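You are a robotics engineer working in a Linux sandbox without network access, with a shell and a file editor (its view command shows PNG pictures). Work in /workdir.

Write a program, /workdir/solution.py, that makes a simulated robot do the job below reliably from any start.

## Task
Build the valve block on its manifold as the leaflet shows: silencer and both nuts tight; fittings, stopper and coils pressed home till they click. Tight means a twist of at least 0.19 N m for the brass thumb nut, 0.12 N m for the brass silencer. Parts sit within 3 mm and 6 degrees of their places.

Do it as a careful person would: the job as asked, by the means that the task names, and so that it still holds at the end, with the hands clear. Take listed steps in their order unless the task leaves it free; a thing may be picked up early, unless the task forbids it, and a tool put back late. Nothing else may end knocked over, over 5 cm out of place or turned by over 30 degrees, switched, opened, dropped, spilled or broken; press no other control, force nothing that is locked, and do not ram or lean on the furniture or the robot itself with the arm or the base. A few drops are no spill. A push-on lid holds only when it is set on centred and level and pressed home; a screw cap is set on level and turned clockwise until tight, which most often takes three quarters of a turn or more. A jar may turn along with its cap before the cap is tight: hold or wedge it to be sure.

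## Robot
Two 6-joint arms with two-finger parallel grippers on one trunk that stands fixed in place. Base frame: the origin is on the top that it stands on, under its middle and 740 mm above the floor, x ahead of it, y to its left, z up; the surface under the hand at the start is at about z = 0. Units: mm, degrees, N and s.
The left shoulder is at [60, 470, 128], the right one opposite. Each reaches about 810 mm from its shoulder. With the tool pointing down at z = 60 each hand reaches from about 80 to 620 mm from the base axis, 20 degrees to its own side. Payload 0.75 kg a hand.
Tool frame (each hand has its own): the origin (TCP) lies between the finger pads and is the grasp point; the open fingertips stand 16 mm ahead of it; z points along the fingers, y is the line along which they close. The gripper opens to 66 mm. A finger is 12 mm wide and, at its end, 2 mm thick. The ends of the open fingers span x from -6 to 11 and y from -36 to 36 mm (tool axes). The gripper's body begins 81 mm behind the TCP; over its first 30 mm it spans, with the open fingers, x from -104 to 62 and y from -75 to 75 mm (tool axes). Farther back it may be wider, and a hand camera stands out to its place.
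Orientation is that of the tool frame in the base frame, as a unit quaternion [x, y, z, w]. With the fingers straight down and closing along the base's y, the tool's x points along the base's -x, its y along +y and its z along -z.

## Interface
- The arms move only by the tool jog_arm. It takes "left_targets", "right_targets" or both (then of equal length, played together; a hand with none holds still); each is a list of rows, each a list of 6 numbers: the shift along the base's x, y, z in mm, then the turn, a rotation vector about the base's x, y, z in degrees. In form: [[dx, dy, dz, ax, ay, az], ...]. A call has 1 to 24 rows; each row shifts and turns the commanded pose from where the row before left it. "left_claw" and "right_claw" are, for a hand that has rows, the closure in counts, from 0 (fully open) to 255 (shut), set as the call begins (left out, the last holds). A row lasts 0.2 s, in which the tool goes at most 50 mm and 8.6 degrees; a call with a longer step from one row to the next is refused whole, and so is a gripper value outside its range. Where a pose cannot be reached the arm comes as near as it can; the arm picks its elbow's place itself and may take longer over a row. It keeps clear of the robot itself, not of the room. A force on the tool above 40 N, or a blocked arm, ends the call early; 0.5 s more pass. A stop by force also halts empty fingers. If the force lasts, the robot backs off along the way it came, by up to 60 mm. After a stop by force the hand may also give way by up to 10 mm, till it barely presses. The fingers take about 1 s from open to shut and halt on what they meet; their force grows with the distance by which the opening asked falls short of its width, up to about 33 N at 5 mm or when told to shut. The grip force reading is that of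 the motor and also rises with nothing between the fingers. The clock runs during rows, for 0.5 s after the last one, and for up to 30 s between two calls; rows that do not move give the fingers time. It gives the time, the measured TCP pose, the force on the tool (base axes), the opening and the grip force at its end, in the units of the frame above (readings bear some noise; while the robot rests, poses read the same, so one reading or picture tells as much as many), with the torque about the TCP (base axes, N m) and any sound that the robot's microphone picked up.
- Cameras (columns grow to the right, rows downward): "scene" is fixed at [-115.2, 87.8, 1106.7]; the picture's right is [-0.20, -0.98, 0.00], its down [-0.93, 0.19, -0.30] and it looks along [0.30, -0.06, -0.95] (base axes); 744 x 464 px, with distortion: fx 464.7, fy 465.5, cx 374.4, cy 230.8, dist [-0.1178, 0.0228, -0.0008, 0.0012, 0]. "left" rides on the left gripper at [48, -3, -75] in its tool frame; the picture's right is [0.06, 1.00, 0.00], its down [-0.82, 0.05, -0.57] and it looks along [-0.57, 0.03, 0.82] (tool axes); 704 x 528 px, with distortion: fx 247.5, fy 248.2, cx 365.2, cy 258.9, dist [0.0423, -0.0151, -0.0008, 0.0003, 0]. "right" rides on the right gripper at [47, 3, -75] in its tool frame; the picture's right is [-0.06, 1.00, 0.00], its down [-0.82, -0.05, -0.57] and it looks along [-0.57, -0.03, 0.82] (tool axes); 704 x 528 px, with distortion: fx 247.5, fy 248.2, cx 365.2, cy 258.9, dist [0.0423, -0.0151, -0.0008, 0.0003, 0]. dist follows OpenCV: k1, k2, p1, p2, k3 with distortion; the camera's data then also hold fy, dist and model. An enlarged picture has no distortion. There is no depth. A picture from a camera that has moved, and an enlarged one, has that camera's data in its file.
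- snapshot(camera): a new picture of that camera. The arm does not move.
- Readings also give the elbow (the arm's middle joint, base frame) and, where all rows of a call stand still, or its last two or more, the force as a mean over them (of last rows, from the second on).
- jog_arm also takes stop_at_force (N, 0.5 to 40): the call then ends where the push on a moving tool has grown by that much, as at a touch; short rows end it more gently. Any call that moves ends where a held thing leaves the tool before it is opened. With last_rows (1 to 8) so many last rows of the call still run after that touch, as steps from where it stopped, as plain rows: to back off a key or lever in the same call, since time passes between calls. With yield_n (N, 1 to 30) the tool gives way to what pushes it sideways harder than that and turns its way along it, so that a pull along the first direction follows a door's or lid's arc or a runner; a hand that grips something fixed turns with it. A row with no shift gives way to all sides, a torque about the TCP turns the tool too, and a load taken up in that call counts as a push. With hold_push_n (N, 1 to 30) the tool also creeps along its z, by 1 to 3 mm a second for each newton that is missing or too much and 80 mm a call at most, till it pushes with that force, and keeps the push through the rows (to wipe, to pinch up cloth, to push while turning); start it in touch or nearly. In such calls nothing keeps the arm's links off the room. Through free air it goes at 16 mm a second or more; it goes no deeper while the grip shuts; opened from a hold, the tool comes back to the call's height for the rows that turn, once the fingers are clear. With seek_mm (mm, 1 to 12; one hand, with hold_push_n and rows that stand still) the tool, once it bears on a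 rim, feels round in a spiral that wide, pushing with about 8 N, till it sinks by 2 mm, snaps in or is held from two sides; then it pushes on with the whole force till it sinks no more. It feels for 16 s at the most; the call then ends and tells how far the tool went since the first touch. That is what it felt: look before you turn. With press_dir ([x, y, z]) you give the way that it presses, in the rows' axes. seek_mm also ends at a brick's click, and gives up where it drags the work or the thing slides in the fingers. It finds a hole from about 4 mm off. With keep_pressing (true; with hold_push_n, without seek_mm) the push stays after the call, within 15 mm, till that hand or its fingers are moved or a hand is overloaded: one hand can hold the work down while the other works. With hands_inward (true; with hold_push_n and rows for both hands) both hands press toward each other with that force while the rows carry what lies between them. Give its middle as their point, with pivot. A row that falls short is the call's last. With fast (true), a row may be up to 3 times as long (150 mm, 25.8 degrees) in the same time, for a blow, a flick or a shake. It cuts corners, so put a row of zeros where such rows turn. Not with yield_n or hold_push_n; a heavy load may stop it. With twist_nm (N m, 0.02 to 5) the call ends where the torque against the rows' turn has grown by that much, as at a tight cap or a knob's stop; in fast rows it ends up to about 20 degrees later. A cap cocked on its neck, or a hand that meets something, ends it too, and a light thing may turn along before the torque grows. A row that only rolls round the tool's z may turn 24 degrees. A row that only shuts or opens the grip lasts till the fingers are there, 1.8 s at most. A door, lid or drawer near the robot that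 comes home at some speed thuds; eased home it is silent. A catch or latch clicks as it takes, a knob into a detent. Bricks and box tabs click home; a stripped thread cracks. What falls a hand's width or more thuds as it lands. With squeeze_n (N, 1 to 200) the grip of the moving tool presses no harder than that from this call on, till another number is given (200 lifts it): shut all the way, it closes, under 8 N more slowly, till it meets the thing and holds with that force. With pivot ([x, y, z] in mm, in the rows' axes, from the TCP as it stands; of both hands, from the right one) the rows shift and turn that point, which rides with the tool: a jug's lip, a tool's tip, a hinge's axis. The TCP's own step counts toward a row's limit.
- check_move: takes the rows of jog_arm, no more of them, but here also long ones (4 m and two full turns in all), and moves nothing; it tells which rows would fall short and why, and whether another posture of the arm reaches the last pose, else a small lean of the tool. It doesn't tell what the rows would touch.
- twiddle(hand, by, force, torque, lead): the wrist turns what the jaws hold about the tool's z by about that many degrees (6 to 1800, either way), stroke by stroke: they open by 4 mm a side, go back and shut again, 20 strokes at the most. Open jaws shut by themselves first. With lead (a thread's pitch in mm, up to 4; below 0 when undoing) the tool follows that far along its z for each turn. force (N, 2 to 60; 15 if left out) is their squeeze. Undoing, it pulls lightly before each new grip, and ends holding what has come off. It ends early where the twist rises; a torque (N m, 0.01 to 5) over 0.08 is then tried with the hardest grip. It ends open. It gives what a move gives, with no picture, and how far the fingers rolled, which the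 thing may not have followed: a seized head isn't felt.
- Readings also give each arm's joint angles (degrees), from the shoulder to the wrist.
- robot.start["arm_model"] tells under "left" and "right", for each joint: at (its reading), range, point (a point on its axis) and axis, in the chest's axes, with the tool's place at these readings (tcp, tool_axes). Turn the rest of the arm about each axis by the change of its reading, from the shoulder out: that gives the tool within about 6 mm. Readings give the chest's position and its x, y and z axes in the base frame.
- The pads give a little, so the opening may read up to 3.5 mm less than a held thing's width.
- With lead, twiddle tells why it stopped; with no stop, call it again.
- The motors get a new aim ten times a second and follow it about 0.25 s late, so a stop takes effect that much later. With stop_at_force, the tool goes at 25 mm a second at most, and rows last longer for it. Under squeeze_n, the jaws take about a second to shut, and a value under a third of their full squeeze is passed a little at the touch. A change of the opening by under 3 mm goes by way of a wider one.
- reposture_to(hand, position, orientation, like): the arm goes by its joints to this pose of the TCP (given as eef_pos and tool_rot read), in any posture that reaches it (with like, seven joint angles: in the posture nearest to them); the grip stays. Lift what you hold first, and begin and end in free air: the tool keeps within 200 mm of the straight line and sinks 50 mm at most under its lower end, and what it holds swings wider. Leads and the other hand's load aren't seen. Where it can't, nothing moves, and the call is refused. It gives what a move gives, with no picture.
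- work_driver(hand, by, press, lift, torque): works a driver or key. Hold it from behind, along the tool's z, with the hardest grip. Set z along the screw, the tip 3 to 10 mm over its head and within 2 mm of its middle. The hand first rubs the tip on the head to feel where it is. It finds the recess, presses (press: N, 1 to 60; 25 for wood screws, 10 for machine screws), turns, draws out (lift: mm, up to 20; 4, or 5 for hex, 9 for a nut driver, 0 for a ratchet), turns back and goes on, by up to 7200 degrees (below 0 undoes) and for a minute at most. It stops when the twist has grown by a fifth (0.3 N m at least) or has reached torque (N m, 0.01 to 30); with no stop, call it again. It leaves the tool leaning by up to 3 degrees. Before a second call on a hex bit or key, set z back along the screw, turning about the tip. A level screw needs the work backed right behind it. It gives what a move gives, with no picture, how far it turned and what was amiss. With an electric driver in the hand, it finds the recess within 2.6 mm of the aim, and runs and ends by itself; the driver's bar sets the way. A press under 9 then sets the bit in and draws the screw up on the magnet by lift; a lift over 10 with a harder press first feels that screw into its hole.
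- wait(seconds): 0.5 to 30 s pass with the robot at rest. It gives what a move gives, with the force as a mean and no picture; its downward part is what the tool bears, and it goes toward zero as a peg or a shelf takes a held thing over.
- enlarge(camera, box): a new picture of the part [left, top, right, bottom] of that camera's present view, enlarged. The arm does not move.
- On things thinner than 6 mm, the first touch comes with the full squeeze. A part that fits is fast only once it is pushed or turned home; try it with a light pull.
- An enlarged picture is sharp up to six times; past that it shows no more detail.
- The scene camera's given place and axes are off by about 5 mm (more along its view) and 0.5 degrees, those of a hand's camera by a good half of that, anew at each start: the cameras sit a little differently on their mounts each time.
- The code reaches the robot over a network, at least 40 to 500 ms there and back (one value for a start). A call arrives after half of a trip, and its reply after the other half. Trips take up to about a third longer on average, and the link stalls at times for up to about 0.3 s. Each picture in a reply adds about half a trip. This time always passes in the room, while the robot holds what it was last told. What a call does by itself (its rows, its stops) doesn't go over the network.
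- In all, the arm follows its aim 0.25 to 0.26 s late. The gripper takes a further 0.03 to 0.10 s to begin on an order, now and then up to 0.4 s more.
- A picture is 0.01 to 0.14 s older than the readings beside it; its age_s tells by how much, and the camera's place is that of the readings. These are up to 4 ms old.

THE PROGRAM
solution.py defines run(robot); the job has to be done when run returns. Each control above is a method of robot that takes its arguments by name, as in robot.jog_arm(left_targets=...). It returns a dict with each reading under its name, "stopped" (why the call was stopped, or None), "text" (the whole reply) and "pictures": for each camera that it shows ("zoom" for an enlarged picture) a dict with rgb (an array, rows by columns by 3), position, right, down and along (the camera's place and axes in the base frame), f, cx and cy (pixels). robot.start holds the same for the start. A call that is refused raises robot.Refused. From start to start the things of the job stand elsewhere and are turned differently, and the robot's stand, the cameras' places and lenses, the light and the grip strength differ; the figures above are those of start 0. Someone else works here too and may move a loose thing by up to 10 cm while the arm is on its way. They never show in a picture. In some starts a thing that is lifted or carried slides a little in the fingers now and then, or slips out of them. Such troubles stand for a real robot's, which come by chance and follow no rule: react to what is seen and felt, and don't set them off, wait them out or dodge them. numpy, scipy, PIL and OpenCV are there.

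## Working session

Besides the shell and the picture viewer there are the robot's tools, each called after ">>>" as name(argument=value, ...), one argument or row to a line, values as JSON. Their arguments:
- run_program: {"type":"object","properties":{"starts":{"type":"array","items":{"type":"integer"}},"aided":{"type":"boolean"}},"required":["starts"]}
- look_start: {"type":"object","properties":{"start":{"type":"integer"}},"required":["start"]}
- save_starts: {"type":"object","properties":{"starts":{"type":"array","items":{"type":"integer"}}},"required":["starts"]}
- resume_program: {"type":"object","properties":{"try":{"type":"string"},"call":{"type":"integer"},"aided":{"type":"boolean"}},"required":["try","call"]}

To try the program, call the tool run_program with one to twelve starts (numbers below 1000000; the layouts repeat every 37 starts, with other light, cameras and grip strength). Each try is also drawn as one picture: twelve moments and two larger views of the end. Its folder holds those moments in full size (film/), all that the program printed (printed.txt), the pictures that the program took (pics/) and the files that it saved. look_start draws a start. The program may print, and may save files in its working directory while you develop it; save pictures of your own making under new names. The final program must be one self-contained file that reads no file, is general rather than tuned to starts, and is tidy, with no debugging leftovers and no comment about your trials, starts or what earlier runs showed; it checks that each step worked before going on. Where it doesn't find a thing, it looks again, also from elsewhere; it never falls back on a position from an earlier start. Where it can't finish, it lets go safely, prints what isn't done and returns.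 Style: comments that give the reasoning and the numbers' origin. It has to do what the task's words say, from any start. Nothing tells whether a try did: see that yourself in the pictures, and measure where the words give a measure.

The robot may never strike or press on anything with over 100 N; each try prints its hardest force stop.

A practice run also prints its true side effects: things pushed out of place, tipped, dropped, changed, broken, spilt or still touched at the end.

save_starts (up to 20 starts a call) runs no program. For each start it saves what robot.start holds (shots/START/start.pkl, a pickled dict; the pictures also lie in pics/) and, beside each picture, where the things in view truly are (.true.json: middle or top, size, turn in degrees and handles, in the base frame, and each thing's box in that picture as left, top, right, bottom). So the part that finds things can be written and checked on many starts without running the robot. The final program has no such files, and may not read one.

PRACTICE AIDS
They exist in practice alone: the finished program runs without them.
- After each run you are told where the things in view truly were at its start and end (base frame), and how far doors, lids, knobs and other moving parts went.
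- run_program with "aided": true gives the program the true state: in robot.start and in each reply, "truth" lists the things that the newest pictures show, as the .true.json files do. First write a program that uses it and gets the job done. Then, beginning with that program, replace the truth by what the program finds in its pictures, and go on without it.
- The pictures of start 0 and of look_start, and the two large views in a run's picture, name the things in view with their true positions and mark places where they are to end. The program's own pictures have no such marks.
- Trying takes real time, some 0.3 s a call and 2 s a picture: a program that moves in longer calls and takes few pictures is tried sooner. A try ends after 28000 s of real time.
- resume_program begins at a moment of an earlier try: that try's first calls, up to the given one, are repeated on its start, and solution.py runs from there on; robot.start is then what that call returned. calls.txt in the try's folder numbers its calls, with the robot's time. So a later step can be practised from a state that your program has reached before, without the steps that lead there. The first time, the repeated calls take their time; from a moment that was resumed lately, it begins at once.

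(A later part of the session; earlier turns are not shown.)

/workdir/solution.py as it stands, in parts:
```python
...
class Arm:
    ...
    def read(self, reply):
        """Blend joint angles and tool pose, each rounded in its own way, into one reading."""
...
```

```bash
cd /workdir && cat src/i_job.py
```

```text
# ----------------------------------------------------------------------------------------------
# The job
# ----------------------------------------------------------------------------------------------

class Seat:
    """A part's place on the manifold.

    The part meets its hole or its pins entry mm over that place, and is surely in once it is lower
    than caught. There it either slides home, or clicks, or is screwed. base is the seat under it,
    where the part goes on to another part and not on to the manifold.
    """

    def __init__(self, name, kind, at, entry, caught=None, clicks=False, thread=None, base=None):
        self.name, self.kind, self.T, self.entry, self.caught = name, kind, pose(at), entry, caught or entry - 4.5
        self.clicks, self.thread, self.base = clicks, thread, base
        self.part, self.fast, self.done, self.doubt = None, not (clicks or thread), False, None

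    def height(self):
        """How far over its place the part was last seen."""
        return self.part.T[2, 3] - DECK - self.T[2, 3]

    def holds(self, miss, slack):
        """Whether a part that is seen so far from its place (shift and turn) is in its hole or on its pins."""
        yaw = 180 if self.kind.round else 1.0 if self.kind is STRAP else 3.5
        return (-4 - slack < miss[2] < self.caught + 1 and norm(miss[:2]) < 2.5 + slack
                and norm(miss[3:5]) < (2.5 if self.kind is STRAP else 4.5) + slack and abs(miss[5]) < yaw + slack / 4)


class Thread:
    """pitch in mm, the twist that counts as tight in N m, and the height for the fingertips over the seat."""

    def __init__(self, pitch, twist, tips):
        self.pitch, self.twist, self.tips = pitch, twist, tips


def leaflet_steps():
    """The seats in the leaflet's order; stations are counted from the left.

    The silencer's thread begins 4 mm down its hole. The strap's middle sinks half way if only one end is on its stud.
    """
    stations = list(enumerate(STATIONS, 1))
    valves = [Seat(kind.name, kind, (0, y, 8), 8) for kind, y in zip(VALVES, STATIONS)]
    return [Seat("silencer", SILENCER, (FRONT, EXHAUST, -8), 8, 5.7, thread=Thread(1.25, 0.12, 13.0)),
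            *[Seat("fitting %d" % k, FITTING, (FRONT, y, -10), 10, clicks=True) for k, y in stations[:3]],
            Seat("stopper", STOPPER, (FRONT, STATIONS[3], -10), 10, clicks=True),
            *[Seat("seal %d" % k, SEAL, (0, y, 0), 16) for k, y in stations],
            *valves,
            Seat("strap", STRAP, (POSTS[0][0], 0, 36), 24, 9),
            *[Seat(side + " nut", NUT, (x, y, 46), 14, thread=Thread(1.0, 0.19, 8.5)) for side, (x, y) in zip(("left", "right"), POSTS)],
            *[Seat("coil %d" % k, COIL, (STEM, y, 36), 18, clicks=True, base=valves[k - 1]) for k, y in stations[:3]]]


def clicked(arm):
    """Whether the last thing heard was a snap; a part that comes out again pops."""
    return arm.sounds.rfind("snap") > arm.sounds.rfind("pop")


class Job:
    def __init__(self, robot):
        self.seats = leaflet_steps()
        stock = collections.Counter([RACK] + [seat.kind for seat in self.seats])
        self.cell = Cell(robot)
        self.finder, self.planner = Finder(self.cell, stock), Planner(self.cell)
        self.busy = None  # the hold that is being tried

    def place_of(self, seat):
        return self.cell.manifold.T @ seat.T

    def bodies_near(self, point, but):
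        return bodies_of([thing for thing in self.finder.standing() if thing not in but and norm(thing.middle() - point) < 200])

    def over(self, arm, tool, height):
        self.cell.travel(arm, arm.joints_for(shifted(tool, EZ * height)))

    # Taking and leaving

    def pick(self, part, hold):
        arm, cell, self.busy = hold.arm, self.cell, hold
        arm.set_claw(OPEN)
        self.over(arm, hold.tool, HOVER)
        self.finder.pinpoint(arm, part)
        T = min(stances(part.kind, part.T), key=lambda stance: norm(change_between(hold.T, stance)[3:]))
        tool, change = T @ hold.grasp.G, change_between(hold.T, T)
        if (norm(change[:3]) > 10 or norm(change[3:]) > 12 or arm.margin(arm.joints_for(tool)) < 0
                or cell.room(part, T).clearance(tool, hold.opening, cap=2.0, floor=-20.0) < 0.5):
            raise Changed("the %s does not lie as it seemed to" % part.name)
        tool = shifted(tool, EZ * max(0, 0.5 + part.shape.bottom(T) - lowest_of(fingers_at(tool, hold.opening))))
        arm.set_claw(hold.opening)
        arm.line(shifted(tool, EZ * 10), 14)
        arm.line(tool, 4)
        miss = change_between(tool, arm.true_pose())
        if norm(miss[:3]) > 5:
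            raise Trouble("the fingers stopped %.0f mm from their place at the %s" % (norm(miss[:3]), part.name))
        arm.grip(0)
        cell.note("gripped", part.name, miss[:3], arm.opening, arm.reply[arm.hand + "_grip_force"])
        if not -4.5 < arm.opening - hold.grasp.width < 2.5:  # the pads give by up to 3.5 mm
            raise Trouble("the fingers shut to %.0f mm on the %s" % (arm.opening, part.name))
        place = inv(arm.true_pose()) @ T
        arm.held, arm.width = part, hold.grasp.width
        arm.hold = shifted(place, -EY * (place @ hold.grasp.G)[1, 3])  # shutting fingers centre it
        arm.rise(HOVER)

    def look_in_hand(self, arm, beside=()):
        """Measure how the part sits in the fingers. Gives the view, and whether it sits as was thought."""
        part = arm.held
        view = self.cell.look(arm, np.vstack([*beside, around(carry(arm.true_pose() @ arm.hold, part.shape.middle), part.shape.radius + 8)]))
        tool, pads = arm.true_pose(), inv(arm.hold) @ pose((0, 0, 10))
        # Between flat pads a part can slide along them and swivel about the closing axis, and little else.
        fit = fit_near_or_far(view, part.shape, [tool @ arm.hold], (1.2, 1, 1.2, 1, 3, 1.5), (4, 1, 4, 1.5, 10, 2),
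                              blockers=self.bodies_near(tool[:3, 3], [part]), pivot=pads)
        self.cell.note("in hand", part.name, fit.support, fit.count, change_between(tool @ arm.hold @ pads, fit.T @ pads), arm.opening)
        if fit.support < 0.35:
            return view, False
        if part.kind is STRAP:  # one end shows, aslant: only its width in an enlarged picture tells how far off it is
            end = carry(fit.T, EZ * 10 - EY * 103 * np.sign(arm.hold[0, 1]))
            closer = Fit(self.cell.look(arm, around(end, 13)), part.shape, fit.T, (1.5, 0.3, 0.4, 0.2, 0.5, 0.3), pivot=pads)
            self.cell.note("far end", closer.support, closer.count, change_between(fit.T @ pads, closer.T @ pads))
            fit = closer if closer.support > 0.7 else fit
        change = change_between(arm.hold, inv(tool) @ fit.T)
        arm.hold = inv(tool) @ fit.T
        return view, norm(change[:3]) < 4 and norm(change[3:]) < 5

    def release(self, probe, opening):
        arm = probe.arm
        probe.relax()
        arm.held.T, arm.held = probe.pose(), None
        arm.grip(opening)
        arm.rise(HOVER)
        arm.grip(OPEN)

    def set_down(self, hold):
        """Stand the held part on the table, after a look that the spot is still bare."""
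        arm, self.busy = hold.arm, hold
        for _ in range(3):
            self.over(arm, hold.T @ inv(arm.hold), HOVER)
            self.look_in_hand(arm)
            self.finder.observe(arm)
            tool = hold.T @ inv(arm.hold)
            if (arm.margin(arm.joints_for(tool)) > 0
                    and self.cell.room(arm.held).clearance(tool, hold.opening, arm.load(np.eye(4)), 2.0, -20.0) > 1):
                break
            hold = self.planner.spot_for(arm, hold.T[:3, 3])
        else:
            raise Trouble("no bare spot was found for the %s" % arm.held.name)
        probe, part = Probe(arm, arm.hold, hold.T), arm.held
        probe.go_over(10, 14)
        probe.go_over(3, 4)
        probe.land(0)
        probe.push(6)
        self.cell.note("set down", part.name, probe.miss())
        self.release(probe, hold.opening)
        part.T = shifted(hold.T, (part.T - hold.T)[:3, 3] * (1, 1, 0))

    # Seating

    def sight(self, view, seat, beside):
        """The seat's pose as this view shows it, so that the arm's own errors cancel."""
        base = seat.base.part if seat.base else self.cell.manifold
        S = self.place_of(seat)
        blockers = self.bodies_near(S[:3, 3], [base, seat.part]) + beside
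        fit = Fit(view, base.shape if seat.base else MANIFOLD_MARKS, base.T, (1.5, 1.5, 1.5, 0.3, 0.3, 0.3), blockers, inv(base.T) @ S)
        self.cell.note("sight", fit.support, fit.count, change_between(S, fit.T @ inv(base.T) @ S))
        return fit.T @ inv(base.T) @ S if fit.support > 0.4 else S

    def insert(self, hold, seat):
        """Feel the held part into its seat, take it as far down as it goes, and let go of it."""
        arm, part, S, self.busy = hold.arm, hold.arm.held, self.place_of(seat), hold
        for _ in range(5):
            self.over(arm, hold.T @ inv(arm.hold), seat.entry + 25)
            view, steady = self.look_in_hand(arm, [around(S[:3, 3] + EZ * seat.entry, 40)])
            if not steady:
                hold = self.planner.at_seat(seat, part, **self.planner.as_held(arm)).best(0)
                if not hold:
                    raise Changed("the %s has slid too far in the fingers" % part.name)
                continue
            probe = Probe(arm, arm.hold, self.sight(view, seat, arm.load(arm.true_pose())) @ inv(S) @ hold.T)
            arm.sounds = ""
            if self.enter(probe, seat):
                break
            probe.relax()
            arm.rise(seat.entry + 25 - probe.miss()[2])
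        else:
            raise Trouble("the %s did not go in" % part.name)
        if seat.clicks:
            probe.press((8, 8, 11, 14, 18), lambda: clicked(arm))
        elif seat.thread:
            probe.push(PUSH)
        self.cell.note("pressed", probe.miss(), arm.sounds)
        part.seat, seat.part = seat, part
        self.release(probe, hold.opening)
        seat.fast = clicked(arm) if seat.clicks else not seat.thread

    def enter(self, probe, seat):
        """One attempt at finding the seat; tells whether the part is in."""
        # Holes 40 mm apart allow over a degree of yaw; those of the strap, 200 mm apart, a quarter of one.
        within = (0.4, 0.15) if seat.kind is STRAP else (0.6, 180 if seat.kind.round else 0.5)
        probe.go_over(seat.entry + 4, 8)
        probe.centre(seat.entry, *within)
        self.cell.note("centred", probe.miss())
        probe.land(seat.entry)
        probe.arm.trace = [probe.miss()[:3]]  # note
        found = probe.feel(seat.caught, 0 if seat.kind.round else 2)
        self.cell.note("felt", found, probe.miss(), "tool", probe.arm.true_pose()[:3, :3].T @ (probe.miss()[:3] * (1, 1, 0)), len(probe.arm.trace) - 1, *[vec(*t).round(1) for t in probe.arm.trace])
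        if found and not seat.thread:
            probe.sink(3.0 if seat.clicks else 1.5)
            self.cell.note("sunk", probe.miss())
        if found and not clicked(probe.arm):  # the hand also sinks where the part only swivels in the fingers
            self.look_in_hand(probe.arm)
            probe.hold = probe.arm.hold
            self.cell.note("before release", probe.miss())
            found = seat.holds(probe.miss(), 1.0)
        return found

    def height_in(self, arm, seat):
        """How far over its seat a part is seen from where the hand is; None if it is not seen to be in."""
        part, S = seat.part, self.place_of(seat)
        view = self.cell.look(arm, around(S[:3, 3] + EZ * seat.entry / 2, max(45, part.shape.radius + 10)))
        seen = self.sight(view, seat, [(solid, shifted(S, EZ * height)) for solid in part.shape.solids for height in (0, seat.entry)])
        others, yaw = self.bodies_near(S[:3, 3], [part]), 0.01 if part.kind.round else 1.0
        fit = fit_near_or_far(view, part.shape, [shifted(seen, EZ * height) for height in np.arange(0, seat.entry + 1, 4)],
                              (0.8, 0.8, 2, 1.5, 1.5, yaw), (4, 4, 6, 7, 7, 5 * yaw), blockers=others, pivot=np.eye(4), grow=-0.5)
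        miss, foreign = change_between(seen, fit.T), self.finder.tints(arm, view).foreign(part.shape, fit.T, others)
        self.cell.note("height", seat.name, fit.support, fit.count, foreign, miss)
        plain = fit.support > 0.55 and foreign < 0.25
        part.fitted = S @ inv(seen) @ fit.T if plain else None
        if plain and seat.holds(miss, 0.0):
            part.T, part.error = shifted(S, EZ * max(miss[2], 0)), fit.T[:3, 3] - S[:3, 3] - EZ * max(miss[2], 0)
            return miss[2]
        part.error = seen[:3, 3] - S[:3, 3]
        return None

    def inspect(self, seat, arm):
        """How far over its seat a part is, looking from elsewhere if need be. One that is not in counts as loose again."""
        part, target, fitted = seat.part, self.place_of(seat)[:3, 3] + EZ * seat.entry, None
        arm = arm or min(self.cell.arms, key=lambda arm: norm(arm.true_pose()[:3, 3] - target))
        for attitude in (None, (0, 10), (60, 0), (-60, 0), (0, 35)):
            if attitude or norm(arm.true_pose()[:3, 3] - target) > 130:
                goal = self.cell.viewpoint(arm, target, 110 + part.shape.radius, *(attitude or (0, 0)))
                if goal is None:
                    continue
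                self.cell.travel(arm, goal)
            height = self.height_in(arm, seat)
            if height is not None:
                return height
            if fitted is not None and part.fitted is not None and norm(change_between(fitted, part.fitted)[:3]) < 3:
                break  # two views agree that it is askew
            fitted = fitted if part.fitted is None else part.fitted
        part.seat = seat.part = None
        if fitted is None:
            self.finder.lose(part)
        else:
            part.T = fitted
        raise Trouble("the %s is not in its seat" % part.name)

    def press_home(self, seat):
        """Push on a part's top with the tips of the shut fingers."""
        top = seat.kind.shape.top()
        pokes = [Grasp(pose(EZ * top - R[:, 2] * TIP, R), 0.0) for R in [rot(EY * lean) @ DOWN for lean in range(-30, 31, 5)]]
        holds = self.planner.at_seat(seat, seat.part, grasps=pokes)
        hold = self.busy = min(filter(None, map(holds.best, range(holds.bound.size))), key=lambda hold: hold.cost, default=None)
        if not hold:
            raise Trouble("no hand can press on the %s" % seat.name)
        arm = hold.arm
        self.over(arm, hold.tool, seat.entry + 25)
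        self.height_in(arm, seat)
        height = seat.height()
        probe = Probe(arm, inv(hold.grasp.G), shifted(hold.T, seat.part.error))
        arm.grip(0)
        arm.sounds = ""
        probe.go_over(height + 3, 8)
        probe.centre(height, 1.0, 180)
        probe.land(height)
        probe.press((8, 11, 14, 18, 23, 28) if seat.clicks else (8, 8, 11, 11), lambda: clicked(arm))
        self.cell.note("poked", probe.miss(), arm.sounds)
        # A part that takes 28 N at its full depth had clicked before, though it was not heard.
        seat.fast = seat.fast or clicked(arm) or height < 0.8
        probe.relax()
        arm.rise(HOVER)
        arm.grip(OPEN)
        return arm

    def longest_stroke(self, seat, opening):
        """The upright hold from which a hand can roll farthest round a part, and how far that is."""
        room, rolls, best = self.cell.room(seat.part), np.arange(-164, 165, 4), (0, 0, None)
        grasp, S = Grasp(pose(EZ * (seat.thread.tips + TIP), DOWN), opening), self.place_of(seat)
        for arm in self.cell.arms:
            low, high = (arm.joints_for(shifted(S @ grasp.G, EZ * rise)) * vec(1, 1, 1, 1, 1, 0) for rise in (0, seat.kind.shape.height))
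            margin = min(arm.margin(low), arm.margin(high), 20)
            if margin > -0.99:
                tools = [arm.true_pose(low + vec(0, 0, 0, 0, 0, roll)) for roll in rolls]
                for free, run in itertools.groupby(tools, lambda tool: room.clearance(tool, opening, cap=3.0) > 2.5):
                    run = list(run)
                    stroke = 4 * (len(run) - 2)  # the first step is kept for the wrist's run-up
                    if free and stroke > 0 and stroke + margin > best[0]:
                        best = (stroke + margin, stroke, Hold(arm, grasp, run[1] @ inv(grasp.G), opening, 0))
        if best[1] < 20:
            raise Trouble("no hand has room to turn the %s" % seat.name)
        return best[2], best[1]

    def tighten(self, seat):
        width = seat.kind.grips[0][1]
        hold, stroke = self.longest_stroke(seat, width + 8)
        arm, self.busy = hold.arm, hold
        arm.set_claw(OPEN)
        self.over(arm, hold.tool, seat.kind.shape.height)
        self.height_in(arm, seat)
        wrench = Wrench(arm, shifted(hold.tool, seat.part.error), stroke, width, hold.opening)
        arm.set_claw(hold.opening)
        arm.line(shifted(wrench.home, EZ * 10), 10)
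        arm.line(wrench.home, 4)
        arm.trace = []  # note
        twist = wrench.screw(seat.height(), seat.thread)
        self.cell.note("twists", arm.hand, stroke, np.round(wrench.idle, 2), vec(wrench.walked()), *arm.trace)
        seat.fast = twist is not None
        seat.doubt = "the fingers slipped at %.2f N m" % twist if seat.fast and twist < seat.thread.twist else None
        wrench.let_go()
        arm.rise(HOVER)
        arm.grip(OPEN)
        return arm

    def finish(self, seat, arm):
        """See that a part in its seat is right down and fast, and work at it until it is.

        Its height is seen to about 1 mm, so the task's 3 mm are not used up before pressing has been tried.
        """
        for allowed in (1.8, 2.2, 2.6, 2.6):
            if self.inspect(seat, arm) < allowed and seat.fast:
                seat.part.T, seat.done = self.place_of(seat), True
                return
            arm = self.tighten(seat) if seat.thread else self.press_home(seat)
        raise Trouble("the %s does not go home" % seat.name)

    # The whole

    def fetch(self, seat):
        """Bring a part one move nearer to this seat. Gives the arm that did."""
        finder = self.finder
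        finder.search([seat.kind], 6 if finder.loose(seat.kind) else 24)
        parts = finder.loose(seat.kind)
        if not parts:
            raise Trouble("no %s was found" % seat.kind.name)
        on_top = [part for part in parts if part.middle()[2] > DECK + 3 and norm(part.middle() - self.cell.manifold.middle()) < 140]
        try:
            move = self.planner.plan(on_top or parts, seat)
        except Trouble:  # they may lie otherwise than was thought
            for part in on_top or parts:
                finder.forget(part)
            raise
        self.cell.note("==", seat.name, move.part.name, move.part.T, move.take.arm.hand, "lean", move.take.grasp.lean, "w", move.take.grasp.width, "cost", move.cost, "home" if move.home else move.leave.T)
        self.pick(move.part, move.take)
        if move.home:
            self.insert(move.leave, seat)
        else:
            self.set_down(move.leave)
        return move.take.arm

    def recover(self, trouble):
        """After trouble, leave the hands empty, open and clear of the work."""
        hold, self.busy = self.busy, None
        if not hold:
            return
        arm = hold.arm
        if not isinstance(trouble, (Changed, Dropped)):
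            self.planner.failed[arm].append(hold.tool)
        for _ in range(3):
            try:
                if arm.held and arm.opening < 4:
                    part, arm.held = arm.held, None
                    part.T = arm.true_pose() @ arm.hold
                    self.finder.lose(part)
                if arm.held:
                    arm.rise(30)
                    self.set_down(self.planner.spot_for(arm, arm.true_pose()[:3, 3]))
                else:
                    arm.grip(max(arm.opening, min(hold.opening, arm.opening + 8)))
                    arm.rise(HOVER)
                    arm.grip(OPEN)
                return
            except Trouble as further:
                trouble = further
                self.cell.note("TROUBLE again", trouble)
        raise trouble

    def fill(self, seat):
        for _ in range(12):
            try:
                arm = None if seat.part else self.fetch(seat)
                if seat.part:
                    self.finish(seat, arm)
                self.busy = None
                if seat.done:
                    return
            except Trouble as trouble:
                print("%s: %s" % (seat.name, trouble))
                self.cell.note("TROUBLE", trouble)
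                self.recover(trouble)
        raise Trouble("the %s could not be fitted" % seat.name)

    def work(self):
        self.cell.calibrate()
        self.finder.search(list(self.finder.stock), 14)
        for seat in self.seats:
            self.fill(seat)

    def stand_back(self):
        for arm in self.cell.arms:
            self.cell.park(arm)


def run(robot):
    job = Job(robot)
    for step in (job.work, job.stand_back):
        try:
            step()
        except (Trouble, robot.Refused) as trouble:
            print("Stopped: %s." % trouble)
    for seat in job.seats:
        if seat.doubt:
            print("The %s may not be tight: %s." % (seat.name, seat.doubt))
    left = [seat.name for seat in job.seats if not seat.done]
    print("Not done: %s." % ", ".join(left) if left else "The valve block is built.")
```

```bash
cd /workdir && cat src/h_feel.py; cat dev/full.py dev/drop.py dev/restore.py dev/devtools.py
```

```text
# ----------------------------------------------------------------------------------------------
# Feeling a part into its place
# ----------------------------------------------------------------------------------------------

SHOULDER = vec(0, 1, 0, 0, 0, 0)
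PUSH = 8.0  # N; the joints' friction takes about three of them
GUESSES = np.stack(np.meshgrid(*[np.arange(-4, 4.01, 0.2)] * 2), -1).reshape(-1, 2)  # where a hole may truly be


def swept(a, b):
    """How surely a stroke from a to b falls into a hole at each of the guesses; chamfers catch from about 0.7 mm."""
    along = np.clip((GUESSES - a) @ (b - a) / max((b - a) @ (b - a), 1e-9), 0, 1)
    return np.exp(-((GUESSES - a - along[:, None] * (b - a)) ** 2).sum(1) / 0.7 ** 2)


class Probe:
    """Moves a frame that rides with the tool (hold) toward the pose goal, in touch with things.

    The big joints stick and then jump by millimetres. So the shoulder only bears down, and the
    light wrist joints steer: a millimetre costs them just 0.3 degrees of lean.
    """

    def __init__(self, arm, hold, goal):
        self.arm, self.hold, self.goal = arm, hold, goal

    def pose(self):
        return self.arm.true_pose() @ self.hold

    def miss(self):
        return step_between(self.goal, self.pose())

    def jacobian(self):
        return self.arm.chain.jacobian(self.arm.q + self.arm.offset, self.pose()[:3, 3])

    def sidestep(self, shift, yaw=0.0):
        """The change of the joints for a level shift and a turn about the upright."""
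        step, joints = np.zeros(6), [1, 3, 4, 5]
        step[joints] = np.linalg.solve(self.jacobian()[[0, 1, 2, 5]][:, joints], np.r_[shift, 0, yaw])
        return step

    def pushing(self, force):
        arm = self.arm
        return arm.rest_aim(arm.q) + arm.push_aim(arm.q + arm.offset, -EZ * force, self.pose()[:3, 3])

    def send(self, aims):
        if not self.arm.send(aims):
            raise Trouble("the %s arm was stopped: %s" % (self.arm.hand, self.arm.why))

    def push(self, force):
        self.send([self.pushing(force)] * 2)

    def go_over(self, height, pace):
        self.arm.line(shifted(self.goal @ inv(self.hold), EZ * height), pace)

    def centre(self, height, within, yaw_within):
        """Steer so that landing at this height will hit the goal. A dying shake frees the wrist of its friction."""
        for _ in range(3):
            slope, miss = self.jacobian()[:3, 1], self.miss()
            shift = -miss[:2] - slope[:2] * (height - miss[2]) / slope[2]
            if norm(shift) < within and abs(miss[5]) < yaw_within:
                break
            step = self.sidestep(shift, -miss[5] * (yaw_within < 90)) * (1 - SHOULDER)
            aim, shake = self.arm.rest_aim(self.arm.q + step), np.where(step < 0, -1, 1) * vec(0, 0, 0, 0.25, 0.2, 0.3)
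            self.send([aim + shake * size * (-1) ** k for k, size in enumerate(np.linspace(1.8, 0.5, 6))] + [aim])

    def land(self, height):
        """Lower the shoulder alone, as if to go 3.5 mm under this height."""
        way = (self.miss()[2] - height + 3.5) / -self.jacobian()[2, 1]
        aim = self.arm.rest_aim(self.arm.q) + SHOULDER * STICK
        self.send([aim + SHOULDER * way * share for share in (0, 0.33, 0.66, 1)])

    def wiggle(self, rock):
        """Push while the wrist goes round a shrinking circle and rocks about the upright by so many degrees.

        A part that hangs on a rim, or has found one of its two pins, then slides down.
        """
        aim, turns = self.pushing(PUSH + 2), zip(np.linspace(0, 4 * np.pi, 11), np.linspace(1, 0.5, 11))
        self.send([aim + size * self.sidestep(3 * vec(np.cos(a), np.sin(a)), rock * np.sin(0.75 * a)) for a, size in turns] + [aim])

    def feel(self, caught, rock):
        """Drag the part to and fro until it sinks under the height caught; tell whether it did.

        Each stroke crosses the likeliest places not yet crossed. The aim runs ahead of the part
        on a leash, whose length adapts to the friction. A part that sinks a little or will not be
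        dragged has snagged on something: more dragging would only jam it and tilt the hand.
        """
        spread = (GUESSES ** 2).sum(1) / 2
        belief = np.exp(-spread / 0.9 ** 2) + 0.1 * np.exp(-spread / 1.8 ** 2)  # the cameras' errors, mostly and at worst
        strokes = [length * vec(np.cos(a), np.sin(a)) for a in np.arange(32) * np.pi / 16 for length in (1.5, 2.5, 3.5)]
        leash, drift, snagged = 2.0, np.zeros(2), True
        self.push(PUSH)
        for _ in range(20):
            before = self.miss()
            here = before[:2]
            if before[2] < caught or norm(here) > 6 or norm(before[3:5]) > 4:
                break
            if snagged:
                self.wiggle(rock)
                snagged = False
                self.arm.trace.append(self.miss()[:3])  # note
            else:
                stroke = max(strokes, key=lambda way: belief @ swept(here, here + way) / (3 + norm(way)))
                aim, step = self.pushing(PUSH), self.sidestep(stroke + unit(stroke) * leash + drift)
                self.send([aim + step * share for share in (0.5, 0.75, 1)])
                short = here + stroke - self.miss()[:2]
                leash, drift = np.clip(leash + 0.5 * short @ unit(stroke), 0.5, 4.5), np.clip(drift + 0.25 * short, -1.5, 1.5)
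                belief *= 1 - 0.4 * swept(here, here + stroke)
                snagged = short @ unit(stroke) > 0.75 * norm(stroke)
                self.arm.trace.append((*(here + stroke), *self.miss()[:3]))  # note
            belief *= 1 - 0.8 * swept(here, self.miss()[:2])
            snagged = snagged or self.miss()[2] < before[2] - 0.5
        return self.miss()[2] < caught and norm(self.miss()[:2]) < 6

    def sink(self, height):
        """Go down to this height, upright again, wherever the hole has put the part."""
        miss = self.miss()
        if miss[2] > height + 0.5:
            T = pose(self.goal[:3, 3] + (*miss[:2], height), rot(EZ * miss[5]) @ self.goal[:3, :3])
            self.arm.line(T @ inv(self.hold), 4)

    def press(self, forces, done):
        """Push ever harder until done(), or until the hand skids."""
        start = self.miss()
        for force in forces:
            if done() or norm((self.miss() - start)[:2]) > 3.5:
                break
            self.push(force)

    def relax(self):
        self.send([self.arm.rest_aim(self.arm.q)] * 2)


class Wrench:
    """Screws a part down with the fingers, by strokes of the wrist that begin at the pose home.

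    Under the full grip the fingers slip on a tight part at 0.2 to 0.4 N m, which is over what is
    asked and does the thread no harm. But a long or quick slip walks the hand off the part.
    """

    def __init__(self, arm, home, stroke, width, opening):
        self.arm, self.home, self.stroke, self.width, self.opening = arm, home, stroke, width, opening
        self.used, self.anchor = 0.0, None  # the degrees rolled since the fingers shut, and where they did
        self.idle = []  # the twists that the joint's friction alone has shown

    def walked(self):
        return norm((self.arm.true_pose()[:3, 3] - self.anchor)[:2])

    def let_go(self):
        self.arm.grip(self.opening)
        back = (self.home - self.arm.true_pose())[:3, 3]
        if norm(back) > 2:
            self.arm.line(shifted(self.arm.true_pose(), back), 3)

    def take(self):
        """Begin a stroke. The open hand rolls a little too far back, and shows its friction as it comes forward."""
        if self.used:
            self.let_go()
        count = int(self.used / 22) + 2
        self.idle.append(self.arm.roll([-(self.used + 4) / count] * count + [2, 2]))
        self.arm.grip(0)
        self.used, self.anchor = 0.0, self.arm.true_pose()[:3, 3]
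        if not -4.5 < self.arm.opening - self.width < 2.5:
            raise Trouble("the fingers shut to %.0f mm on a part %.0f mm wide" % (self.arm.opening, self.width))

    def turn(self, by, pace):
        """Roll on by up to so many degrees, pace a row. Gives how far it was, and the twist on the part."""
        if not self.idle or self.stroke - self.used < min(by, 8):
            self.take()
        by = min(by, self.stroke - self.used)
        count = int(np.ceil(by / pace))
        self.used += by
        return by, self.arm.roll([by / count] * count) - np.mean(self.idle[-8:])

    def slip(self):
        """Roll a new grip on by one facet, 30 degrees. Gives the twist at which it slipped; None if the part turned along.

        A part that turns along takes up to 0.1 N m, and the opening stands still. On one that
        is fast, the facets work the fingers and the twist peaks. A reading has 0.03 N m of noise.
        """
        self.take()
        twists, openings = [], {self.arm.opening}
        while len(twists) < 2 or len(twists) < 8 and self.walked() < 4:
            twists.append(self.turn(4, 2)[1])
            openings.add(self.arm.opening)
        peak = np.convolve(twists, (0.5, 0.5), "valid").max()
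        self.arm.trace.append(np.round([np.mean(twists), peak, len(openings)], 2))  # note
        return peak if peak > 0.145 and np.mean(twists) > (0.1 if len(openings) > 1 else 0.17) else None

    def screw(self, height, thread):
        """Run a part down from about this height and tighten it. Gives the twist that it took, or None if it never stopped."""
        twists = []
        while height > -2.5:  # the height is seen to about 1 mm
            by, twist = self.turn(*((90, 18) if height > 2.2 else (24, 6)))
            height -= by / 360 * thread.pitch
            self.arm.trace.append(round(twist, 2))  # note
            if twist > 0.12 or self.walked() > 3:
                for twist in iter(self.slip, None):
                    twists.append(twist)
                    # Each slip creeps the part a degree or two tighter, so a weak grip makes more of them.
                    if len(twists) >= (3 if np.median(twists) > thread.twist + 0.08 else 8):
                        self.arm.trace.append(np.round([height, *twists], 2))  # note
                        return np.mean(sorted(twists)[-2:])
                height -= 30 / 360 * thread.pitch
        return None
import traceback
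_run=run;_init=Job.__init__;JOBS=[]
def _keep(self,robot): _init(self,robot);JOBS.append(self)
Job.__init__=_keep
_fill=Job.fill
def _fill2(self,seat):
    dump_cal(self.cell);dump_cal(self.cell,'state_%d.pkl'%(len(self.cell.robot.log)-1));self.cell.robot.save();_fill(self,seat)
Job.fill=_fill2
_print=print
def print(*a,**k):
    if k or a[0].startswith(('Stopped','The ','Not done')): _print(*a,**k)
def run(robot):
    robot=Log(robot)
    try: _run(robot)
    except Exception: traceback.print_exc(file=NOTES);NOTES.flush();_print('CRASH')
    finally:
        robot.save()
        if JOBS and JOBS[0].cell.manifold: dump_cal(JOBS[0].cell)
import traceback
_run=run;_init=Job.__init__;JOBS=[]
def _keep(self,robot): _init(self,robot);JOBS.append(self)
Job.__init__=_keep
_fill=Job.fill
def _fill2(self,seat):
    dump_cal(self.cell);dump_cal(self.cell,'state_%d.pkl'%(len(self.cell.robot.log)-1));self.cell.robot.save();_fill(self,seat)
Job.fill=_fill2
_print=print
def print(*a,**k):
    if k or a[0].startswith(('Stopped','The ','Not done')): _print(*a,**k)
def run(robot):
    robot=Log(robot)
    try: _run(robot)
    except Exception: traceback.print_exc(file=NOTES);NOTES.flush();_print('CRASH')
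    finally:
        robot.save()
        if JOBS and JOBS[0].cell.manifold: dump_cal(JOBS[0].cell)

# ---- stress test of the recovery: let go of parts in mid-carry (practice only) ----
STRESS=dict(share=0.4,armed=False,rng=None)
_go=Cell.go
def _go2(self,arm,goal):
    if arm.held and STRESS['armed'] and not np.isnan(goal).any():
        path=self.route(arm,goal);rng=STRESS['rng']
        near=[k for k,q in enumerate(path) if (abs(carry(inv(self.manifold.T),arm.true_pose(q)[:3,3])[:2]-(-15,0))<(75,140)).all()]
        k=int(rng.choice(near)) if near and rng.random()<0.6 else int(rng.integers(len(path)))
        STRESS['armed']=False
        arm.follow(path[:k+1])
        self.note("DROP",arm.held.name,inv(self.manifold.T)@arm.true_pose()@arm.hold)
        arm.set_claw(min(arm.width+3,66));arm.follow(path[k:k+3]);arm.grip(0);arm.grip(0)
        self.note("DROP did not fall")
    _go(self,arm,goal)
Cell.go=_go2
def _tighten(self,seat):
    seat.fast=True;seat.skip=True
    return None
_finish=Job.finish
def _finish2(self,seat,arm):
    if seat.thread:
        self.inspect(seat,arm);seat.done=True
    else: _finish(self,seat,arm)
Job.finish=_finish2
_fill3=Job.fill
_fetch=Job.fetch
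class GiveUp(Exception): pass
def _fetch2(self,seat):
    seat.tries=getattr(seat,'tries',0)+1
    if seat.tries>7 or getattr(seat,'unfound',0)>1: raise GiveUp()
    try: return _fetch(self,seat)
    except Trouble as t:
        if 'was found' in str(t): seat.unfound=getattr(seat,'unfound',0)+1
        raise
Job.fetch=_fetch2
def _fill4(self,seat):
    if STRESS['rng'] is None: STRESS['rng']=np.random.default_rng(int(abs(sum(self.cell.robot.start['left_eef_pos'])*1000))+SALT)
    STRESS['armed']=STRESS['rng'].random()<STRESS['share']
    try: _fill3(self,seat)
    except GiveUp:
        self.cell.note("TROUBLE GAVE UP",seat.name)
        if seat.kind in (SEAL,STRAP,*VALVES): raise Trouble('gave up')
Job.fill=_fill4
SALT=1
def restore(robot,run,file):
    """a Job as it stood in an earlier run"""
    d='/workdir/runs/'+run+'/';first=pickle.load(open(d+'log.pkl','rb'))[0][2];st=pickle.load(open(d+file,'rb'))
    for h in ('left','right'): first['pictures'][h]['rgb']=np.zeros((528,704,3),np.uint8)
    robot.start=first;robot=Log(robot);job=Job(robot);c=job.cell
    r=robot.wait(seconds=0.5)
    for a in c.arms:
        a.offset,a.mount=st['arms'][a.hand];a.read(r);a.find_aim();a.set_claw(a.opening)
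    kinds={k.name:k for k in job.finder.stock};fixed={'manifold':MANIFOLD,'leaflet':STAND,"leaflet's foot":STAND_FOOT}
    for n,T in st['things']:
        if n in kinds: c.things.append(Part(kinds[n],T))
        elif n in fixed: c.things.append(Thing(n,fixed[n],T))
        if n=='manifold': c.manifold=c.things[-1]
    for s in job.seats:
        for p in job.finder.loose(s.kind):
            if norm(p.T[:3,3]-job.place_of(s)[:3,3])<8 and not s.part: p.seat,s.part=s,p;s.done=s.fast=True
    job.finder.doubt*=.05
    return robot,job
import pickle, time, os
np.set_printoptions(suppress=True,linewidth=200,precision=2)
class Log:
    def __init__(s,robot): s.r=robot; s.log=[('start',{},s.slim(robot.start))]; s.start=robot.start; s.Refused=robot.Refused
    def slim(s,r):
        r=dict(r); r['pictures']={c:{k:v for k,v in p.items() if k!='rgb'} for c,p in r.get('pictures',{}).items()}; return r
    def __getattr__(s,n):
        def f(**k):
            r=getattr(s.r,n)(**k); s.log.append((n,k,s.slim(r))); return r
        return f
    def save(s): pickle.dump(s.log,open('log.pkl','wb'))
NOTES=open('notes.txt','w') if 'runs' in os.getcwd() else None
def _short(v):
    if isinstance(v,np.ndarray) and v.shape==(4,4): return '@(%.1f %.1f %.1f h%.0f t%.0f)'%(*v[:3,3],heading(v[:3,0] if abs(v[2,2])>.7 else v[:3,2]),angle_between(v[:3,2],EZ))
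    if isinstance(v,(float,np.floating)): return '%.2f'%v
    return str(v)
def _note(self,*values):
    log=self.robot.log;t=next((r['time'] for _,_,r in log[::-1] if 'time' in r),0)
    print('c%d t%.0f cpu%.0f'%(len(log)-1,t,time.process_time()),*map(_short,values),file=NOTES,flush=True)
Cell.note=_note
def dump_cal(c,f='cal.pkl'): pickle.dump(dict(s=[(a.hand,)+tuple(r) for a,*r in c.sightings],M=c.manifold.T,arms={a.hand:(a.offset,a.mount) for a in c.arms},things=[(t.name,t.T) for t in c.things]),open(f,'wb'))
```

```bash
cd /workdir && python3 tools/build.py dev/full.py && cp -r src bak/src_029 && python3 -c "import ast;ast.parse(open('solution.py').read())" && cat dev/draw.py dev/drops.py dev/near.py dev/sum.sh dev/nf.sh
```

```text
from lib import *
import json,pickle,glob
np.set_printoptions(suppress=True,linewidth=200,precision=2)
def load(f):
    p=json.load(open(f[:-4]+'.json')); p['rgb']=cv2.imread(f)[...,::-1].copy(); return p
def overlay(im,view,shape,T,col=(0,255,0),s=1,blockers=()):
    pts,_=shape.edges(carry(inv(T),view.T[:3,3]),3/view.scale_at(carry(T,shape.middle)))
    W=carry(T,pts);W=W[~view.hidden(W,list(view.blockers)+list(blockers),0)]
    for u,v in view.project(W):
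        if 0<=u<view.size[0] and 0<=v<view.size[1]: cv2.circle(im,(int(((u+.5)*s-.5)*16),int(((v+.5)*s-.5)*16)),8,col,-1,cv2.LINE_AA,4)
    return im
def save(im,f='/tmp/m.png'): cv2.imwrite(f,im[...,::-1])
def grid(ims,cols):
    H=max(i.shape[0] for i in ims);W=max(i.shape[1] for i in ims);m=np.zeros((H*(-(-len(ims)//cols)),W*cols,3),np.uint8)
    for k,i in enumerate(ims): m[k//cols*H:k//cols*H+i.shape[0],k%cols*W:k%cols*W+i.shape[1]]=i
    return m
class Run:
    """calibrated views of a logged run"""
    def __init__(s,d):
        s.d=d='/workdir/runs/'+d+'/';s.log=pickle.load(open(d+'log.pkl','rb'));s.start=s.log[0][2]
        for h in ('left','right'): s.start['pictures'][h]['rgb']=np.zeros((528,704,3),np.uint8)
        s.cal=pickle.load(open(d+'cal.pkl','rb'));s.M=s.cal['M'];s.A={h:Arm(s,h) for h in ('left','right')}
        for h,a in s.A.items(): a.offset,a.mount=s.cal['arms'][h]
        s.pics=[];last=s.start
        for i,(n,k,r) in enumerate(s.log):
            if 'left_opening' in r: last=r
            if n in('snapshot','enlarge') and k['camera']!='scene': s.pics.append((i,k['camera'],last[k['camera']+'_opening'],list(r['pictures'])[0]))
        fs=sorted((f for f in glob.glob(d+'pics/*.png') if '/000_' not in f and 'scene' not in f),key=lambda f:int(f.split('/')[-1].split('_')[0]))
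        s.files=fs
    def view(s,j):
        i,h,o,c=s.pics[j];a=s.A[h];p=load(s.files[j]);a.read_camera(p);v=View(p,a.true_pose()@a.mount);v.blockers=fingers_at(a.true_pose(),o);v.hand=h;v.tool=a.true_pose();return v
# drops.py RUN: each drop and what followed until the seat was filled
import sys,glob,re
for pat in sys.argv[1:]:
  for d in sorted(glob.glob('/workdir/runs/%s*'%pat)):
    print('##',d.split('/')[-1]);out=None;seat=None
    for l in open(d+'/notes.txt'):
        c=l.split()[0]
        m=re.search(r' == (silencer|stopper|strap|\w+ \w+) (.*?) @\((\S+) (\S+) (\S+) h\S+ t(\d+)\).* (home|@.* t(\d+)\))$',l)
        if m:
            if m[1]!=seat and out: print(out);out=None
            seat=m[1]
            if out: out+=' | %s z%.0f t%s>%s'%(c,float(m[5]),m[6],m[8] or 'home')
        m=re.search(r'DROP (.*?) @\((\S+) (\S+) (\S+)',l)
        if m:
            if out: print(out)
            out='%s %s (%.0f %.0f %.0f)'%(c,seat,*map(float,m.groups()[1:]))
        m=re.search(r'TROUBLE (.*)',l)
        if m and 'slipped out' not in m[1]:
            t=re.sub(r'\b(the|was|is|to|its|as|it|at|can|of)\b ?','',m[1])[:32]
            if out: out+=' !'+t
            else: print('   ',c,t)
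        if 'Error' in l: print(l)
    if out: print(out)
# near.py run:call:x,y,z[:radius] ...  crop of the sharpest picture after a call that shows a point (base frame)
from draw import *
import sys
ims=[]
for spec in sys.argv[1:]:
    r,cs,p,*rad=spec.split(':');R=Run(r);a,b=map(int,cs.split('-'));p=vec(*map(float,p.split(',')));rad=float(rad[0]) if rad else 60
    best=[]
    for j,pic in enumerate(R.pics):
        if a<=pic[0]<=b:
            v=R.view(j)
            if v.inside(v.project(p),15) and carry(inv(v.T),p)[2]>0 and not v.hidden(p[None],v.blockers,5)[0]: best.append((v.scale_at(p),j))
    if not best: print('none',spec);continue
    j=max(best)[1];v=R.view(j);s=v.scale_at(p)*rad;c=v.project(p);k=170/s
    im=cv2.warpAffine(v.rgb,np.array([[k,0,170-k*c[0]],[0,k,170-k*c[1]]]),(340,340),flags=cv2.INTER_AREA);cv2.putText(im,'%s c%d'%(r[4:].replace('start','s'),R.pics[j][0]),(3,16),0,.55,(255,0,0),2);ims.append(im)
save(grid(ims,4))
#!/bin/bash
# sum.sh run: the moves and troubles
grep -h " == \|TROUBLE\|Traceback\|Error" /workdir/runs/$1/notes.txt | sed 's/ cpu[0-9]*//; s/\.00//g' | cut -c1-${2:-150}
#!/bin/bash
f () 
{ 
    awk -v a=$2 -v b=$3 '{c=substr($1,2)+0} c>=a&&c<=b' ../runs/$1/notes.txt | grep -v " try \|blob" | sed 's/ t[0-9]* cpu[0-9]*//; s/  */ /g' | cut -c1-170;
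    echo
}
f "$@"
```

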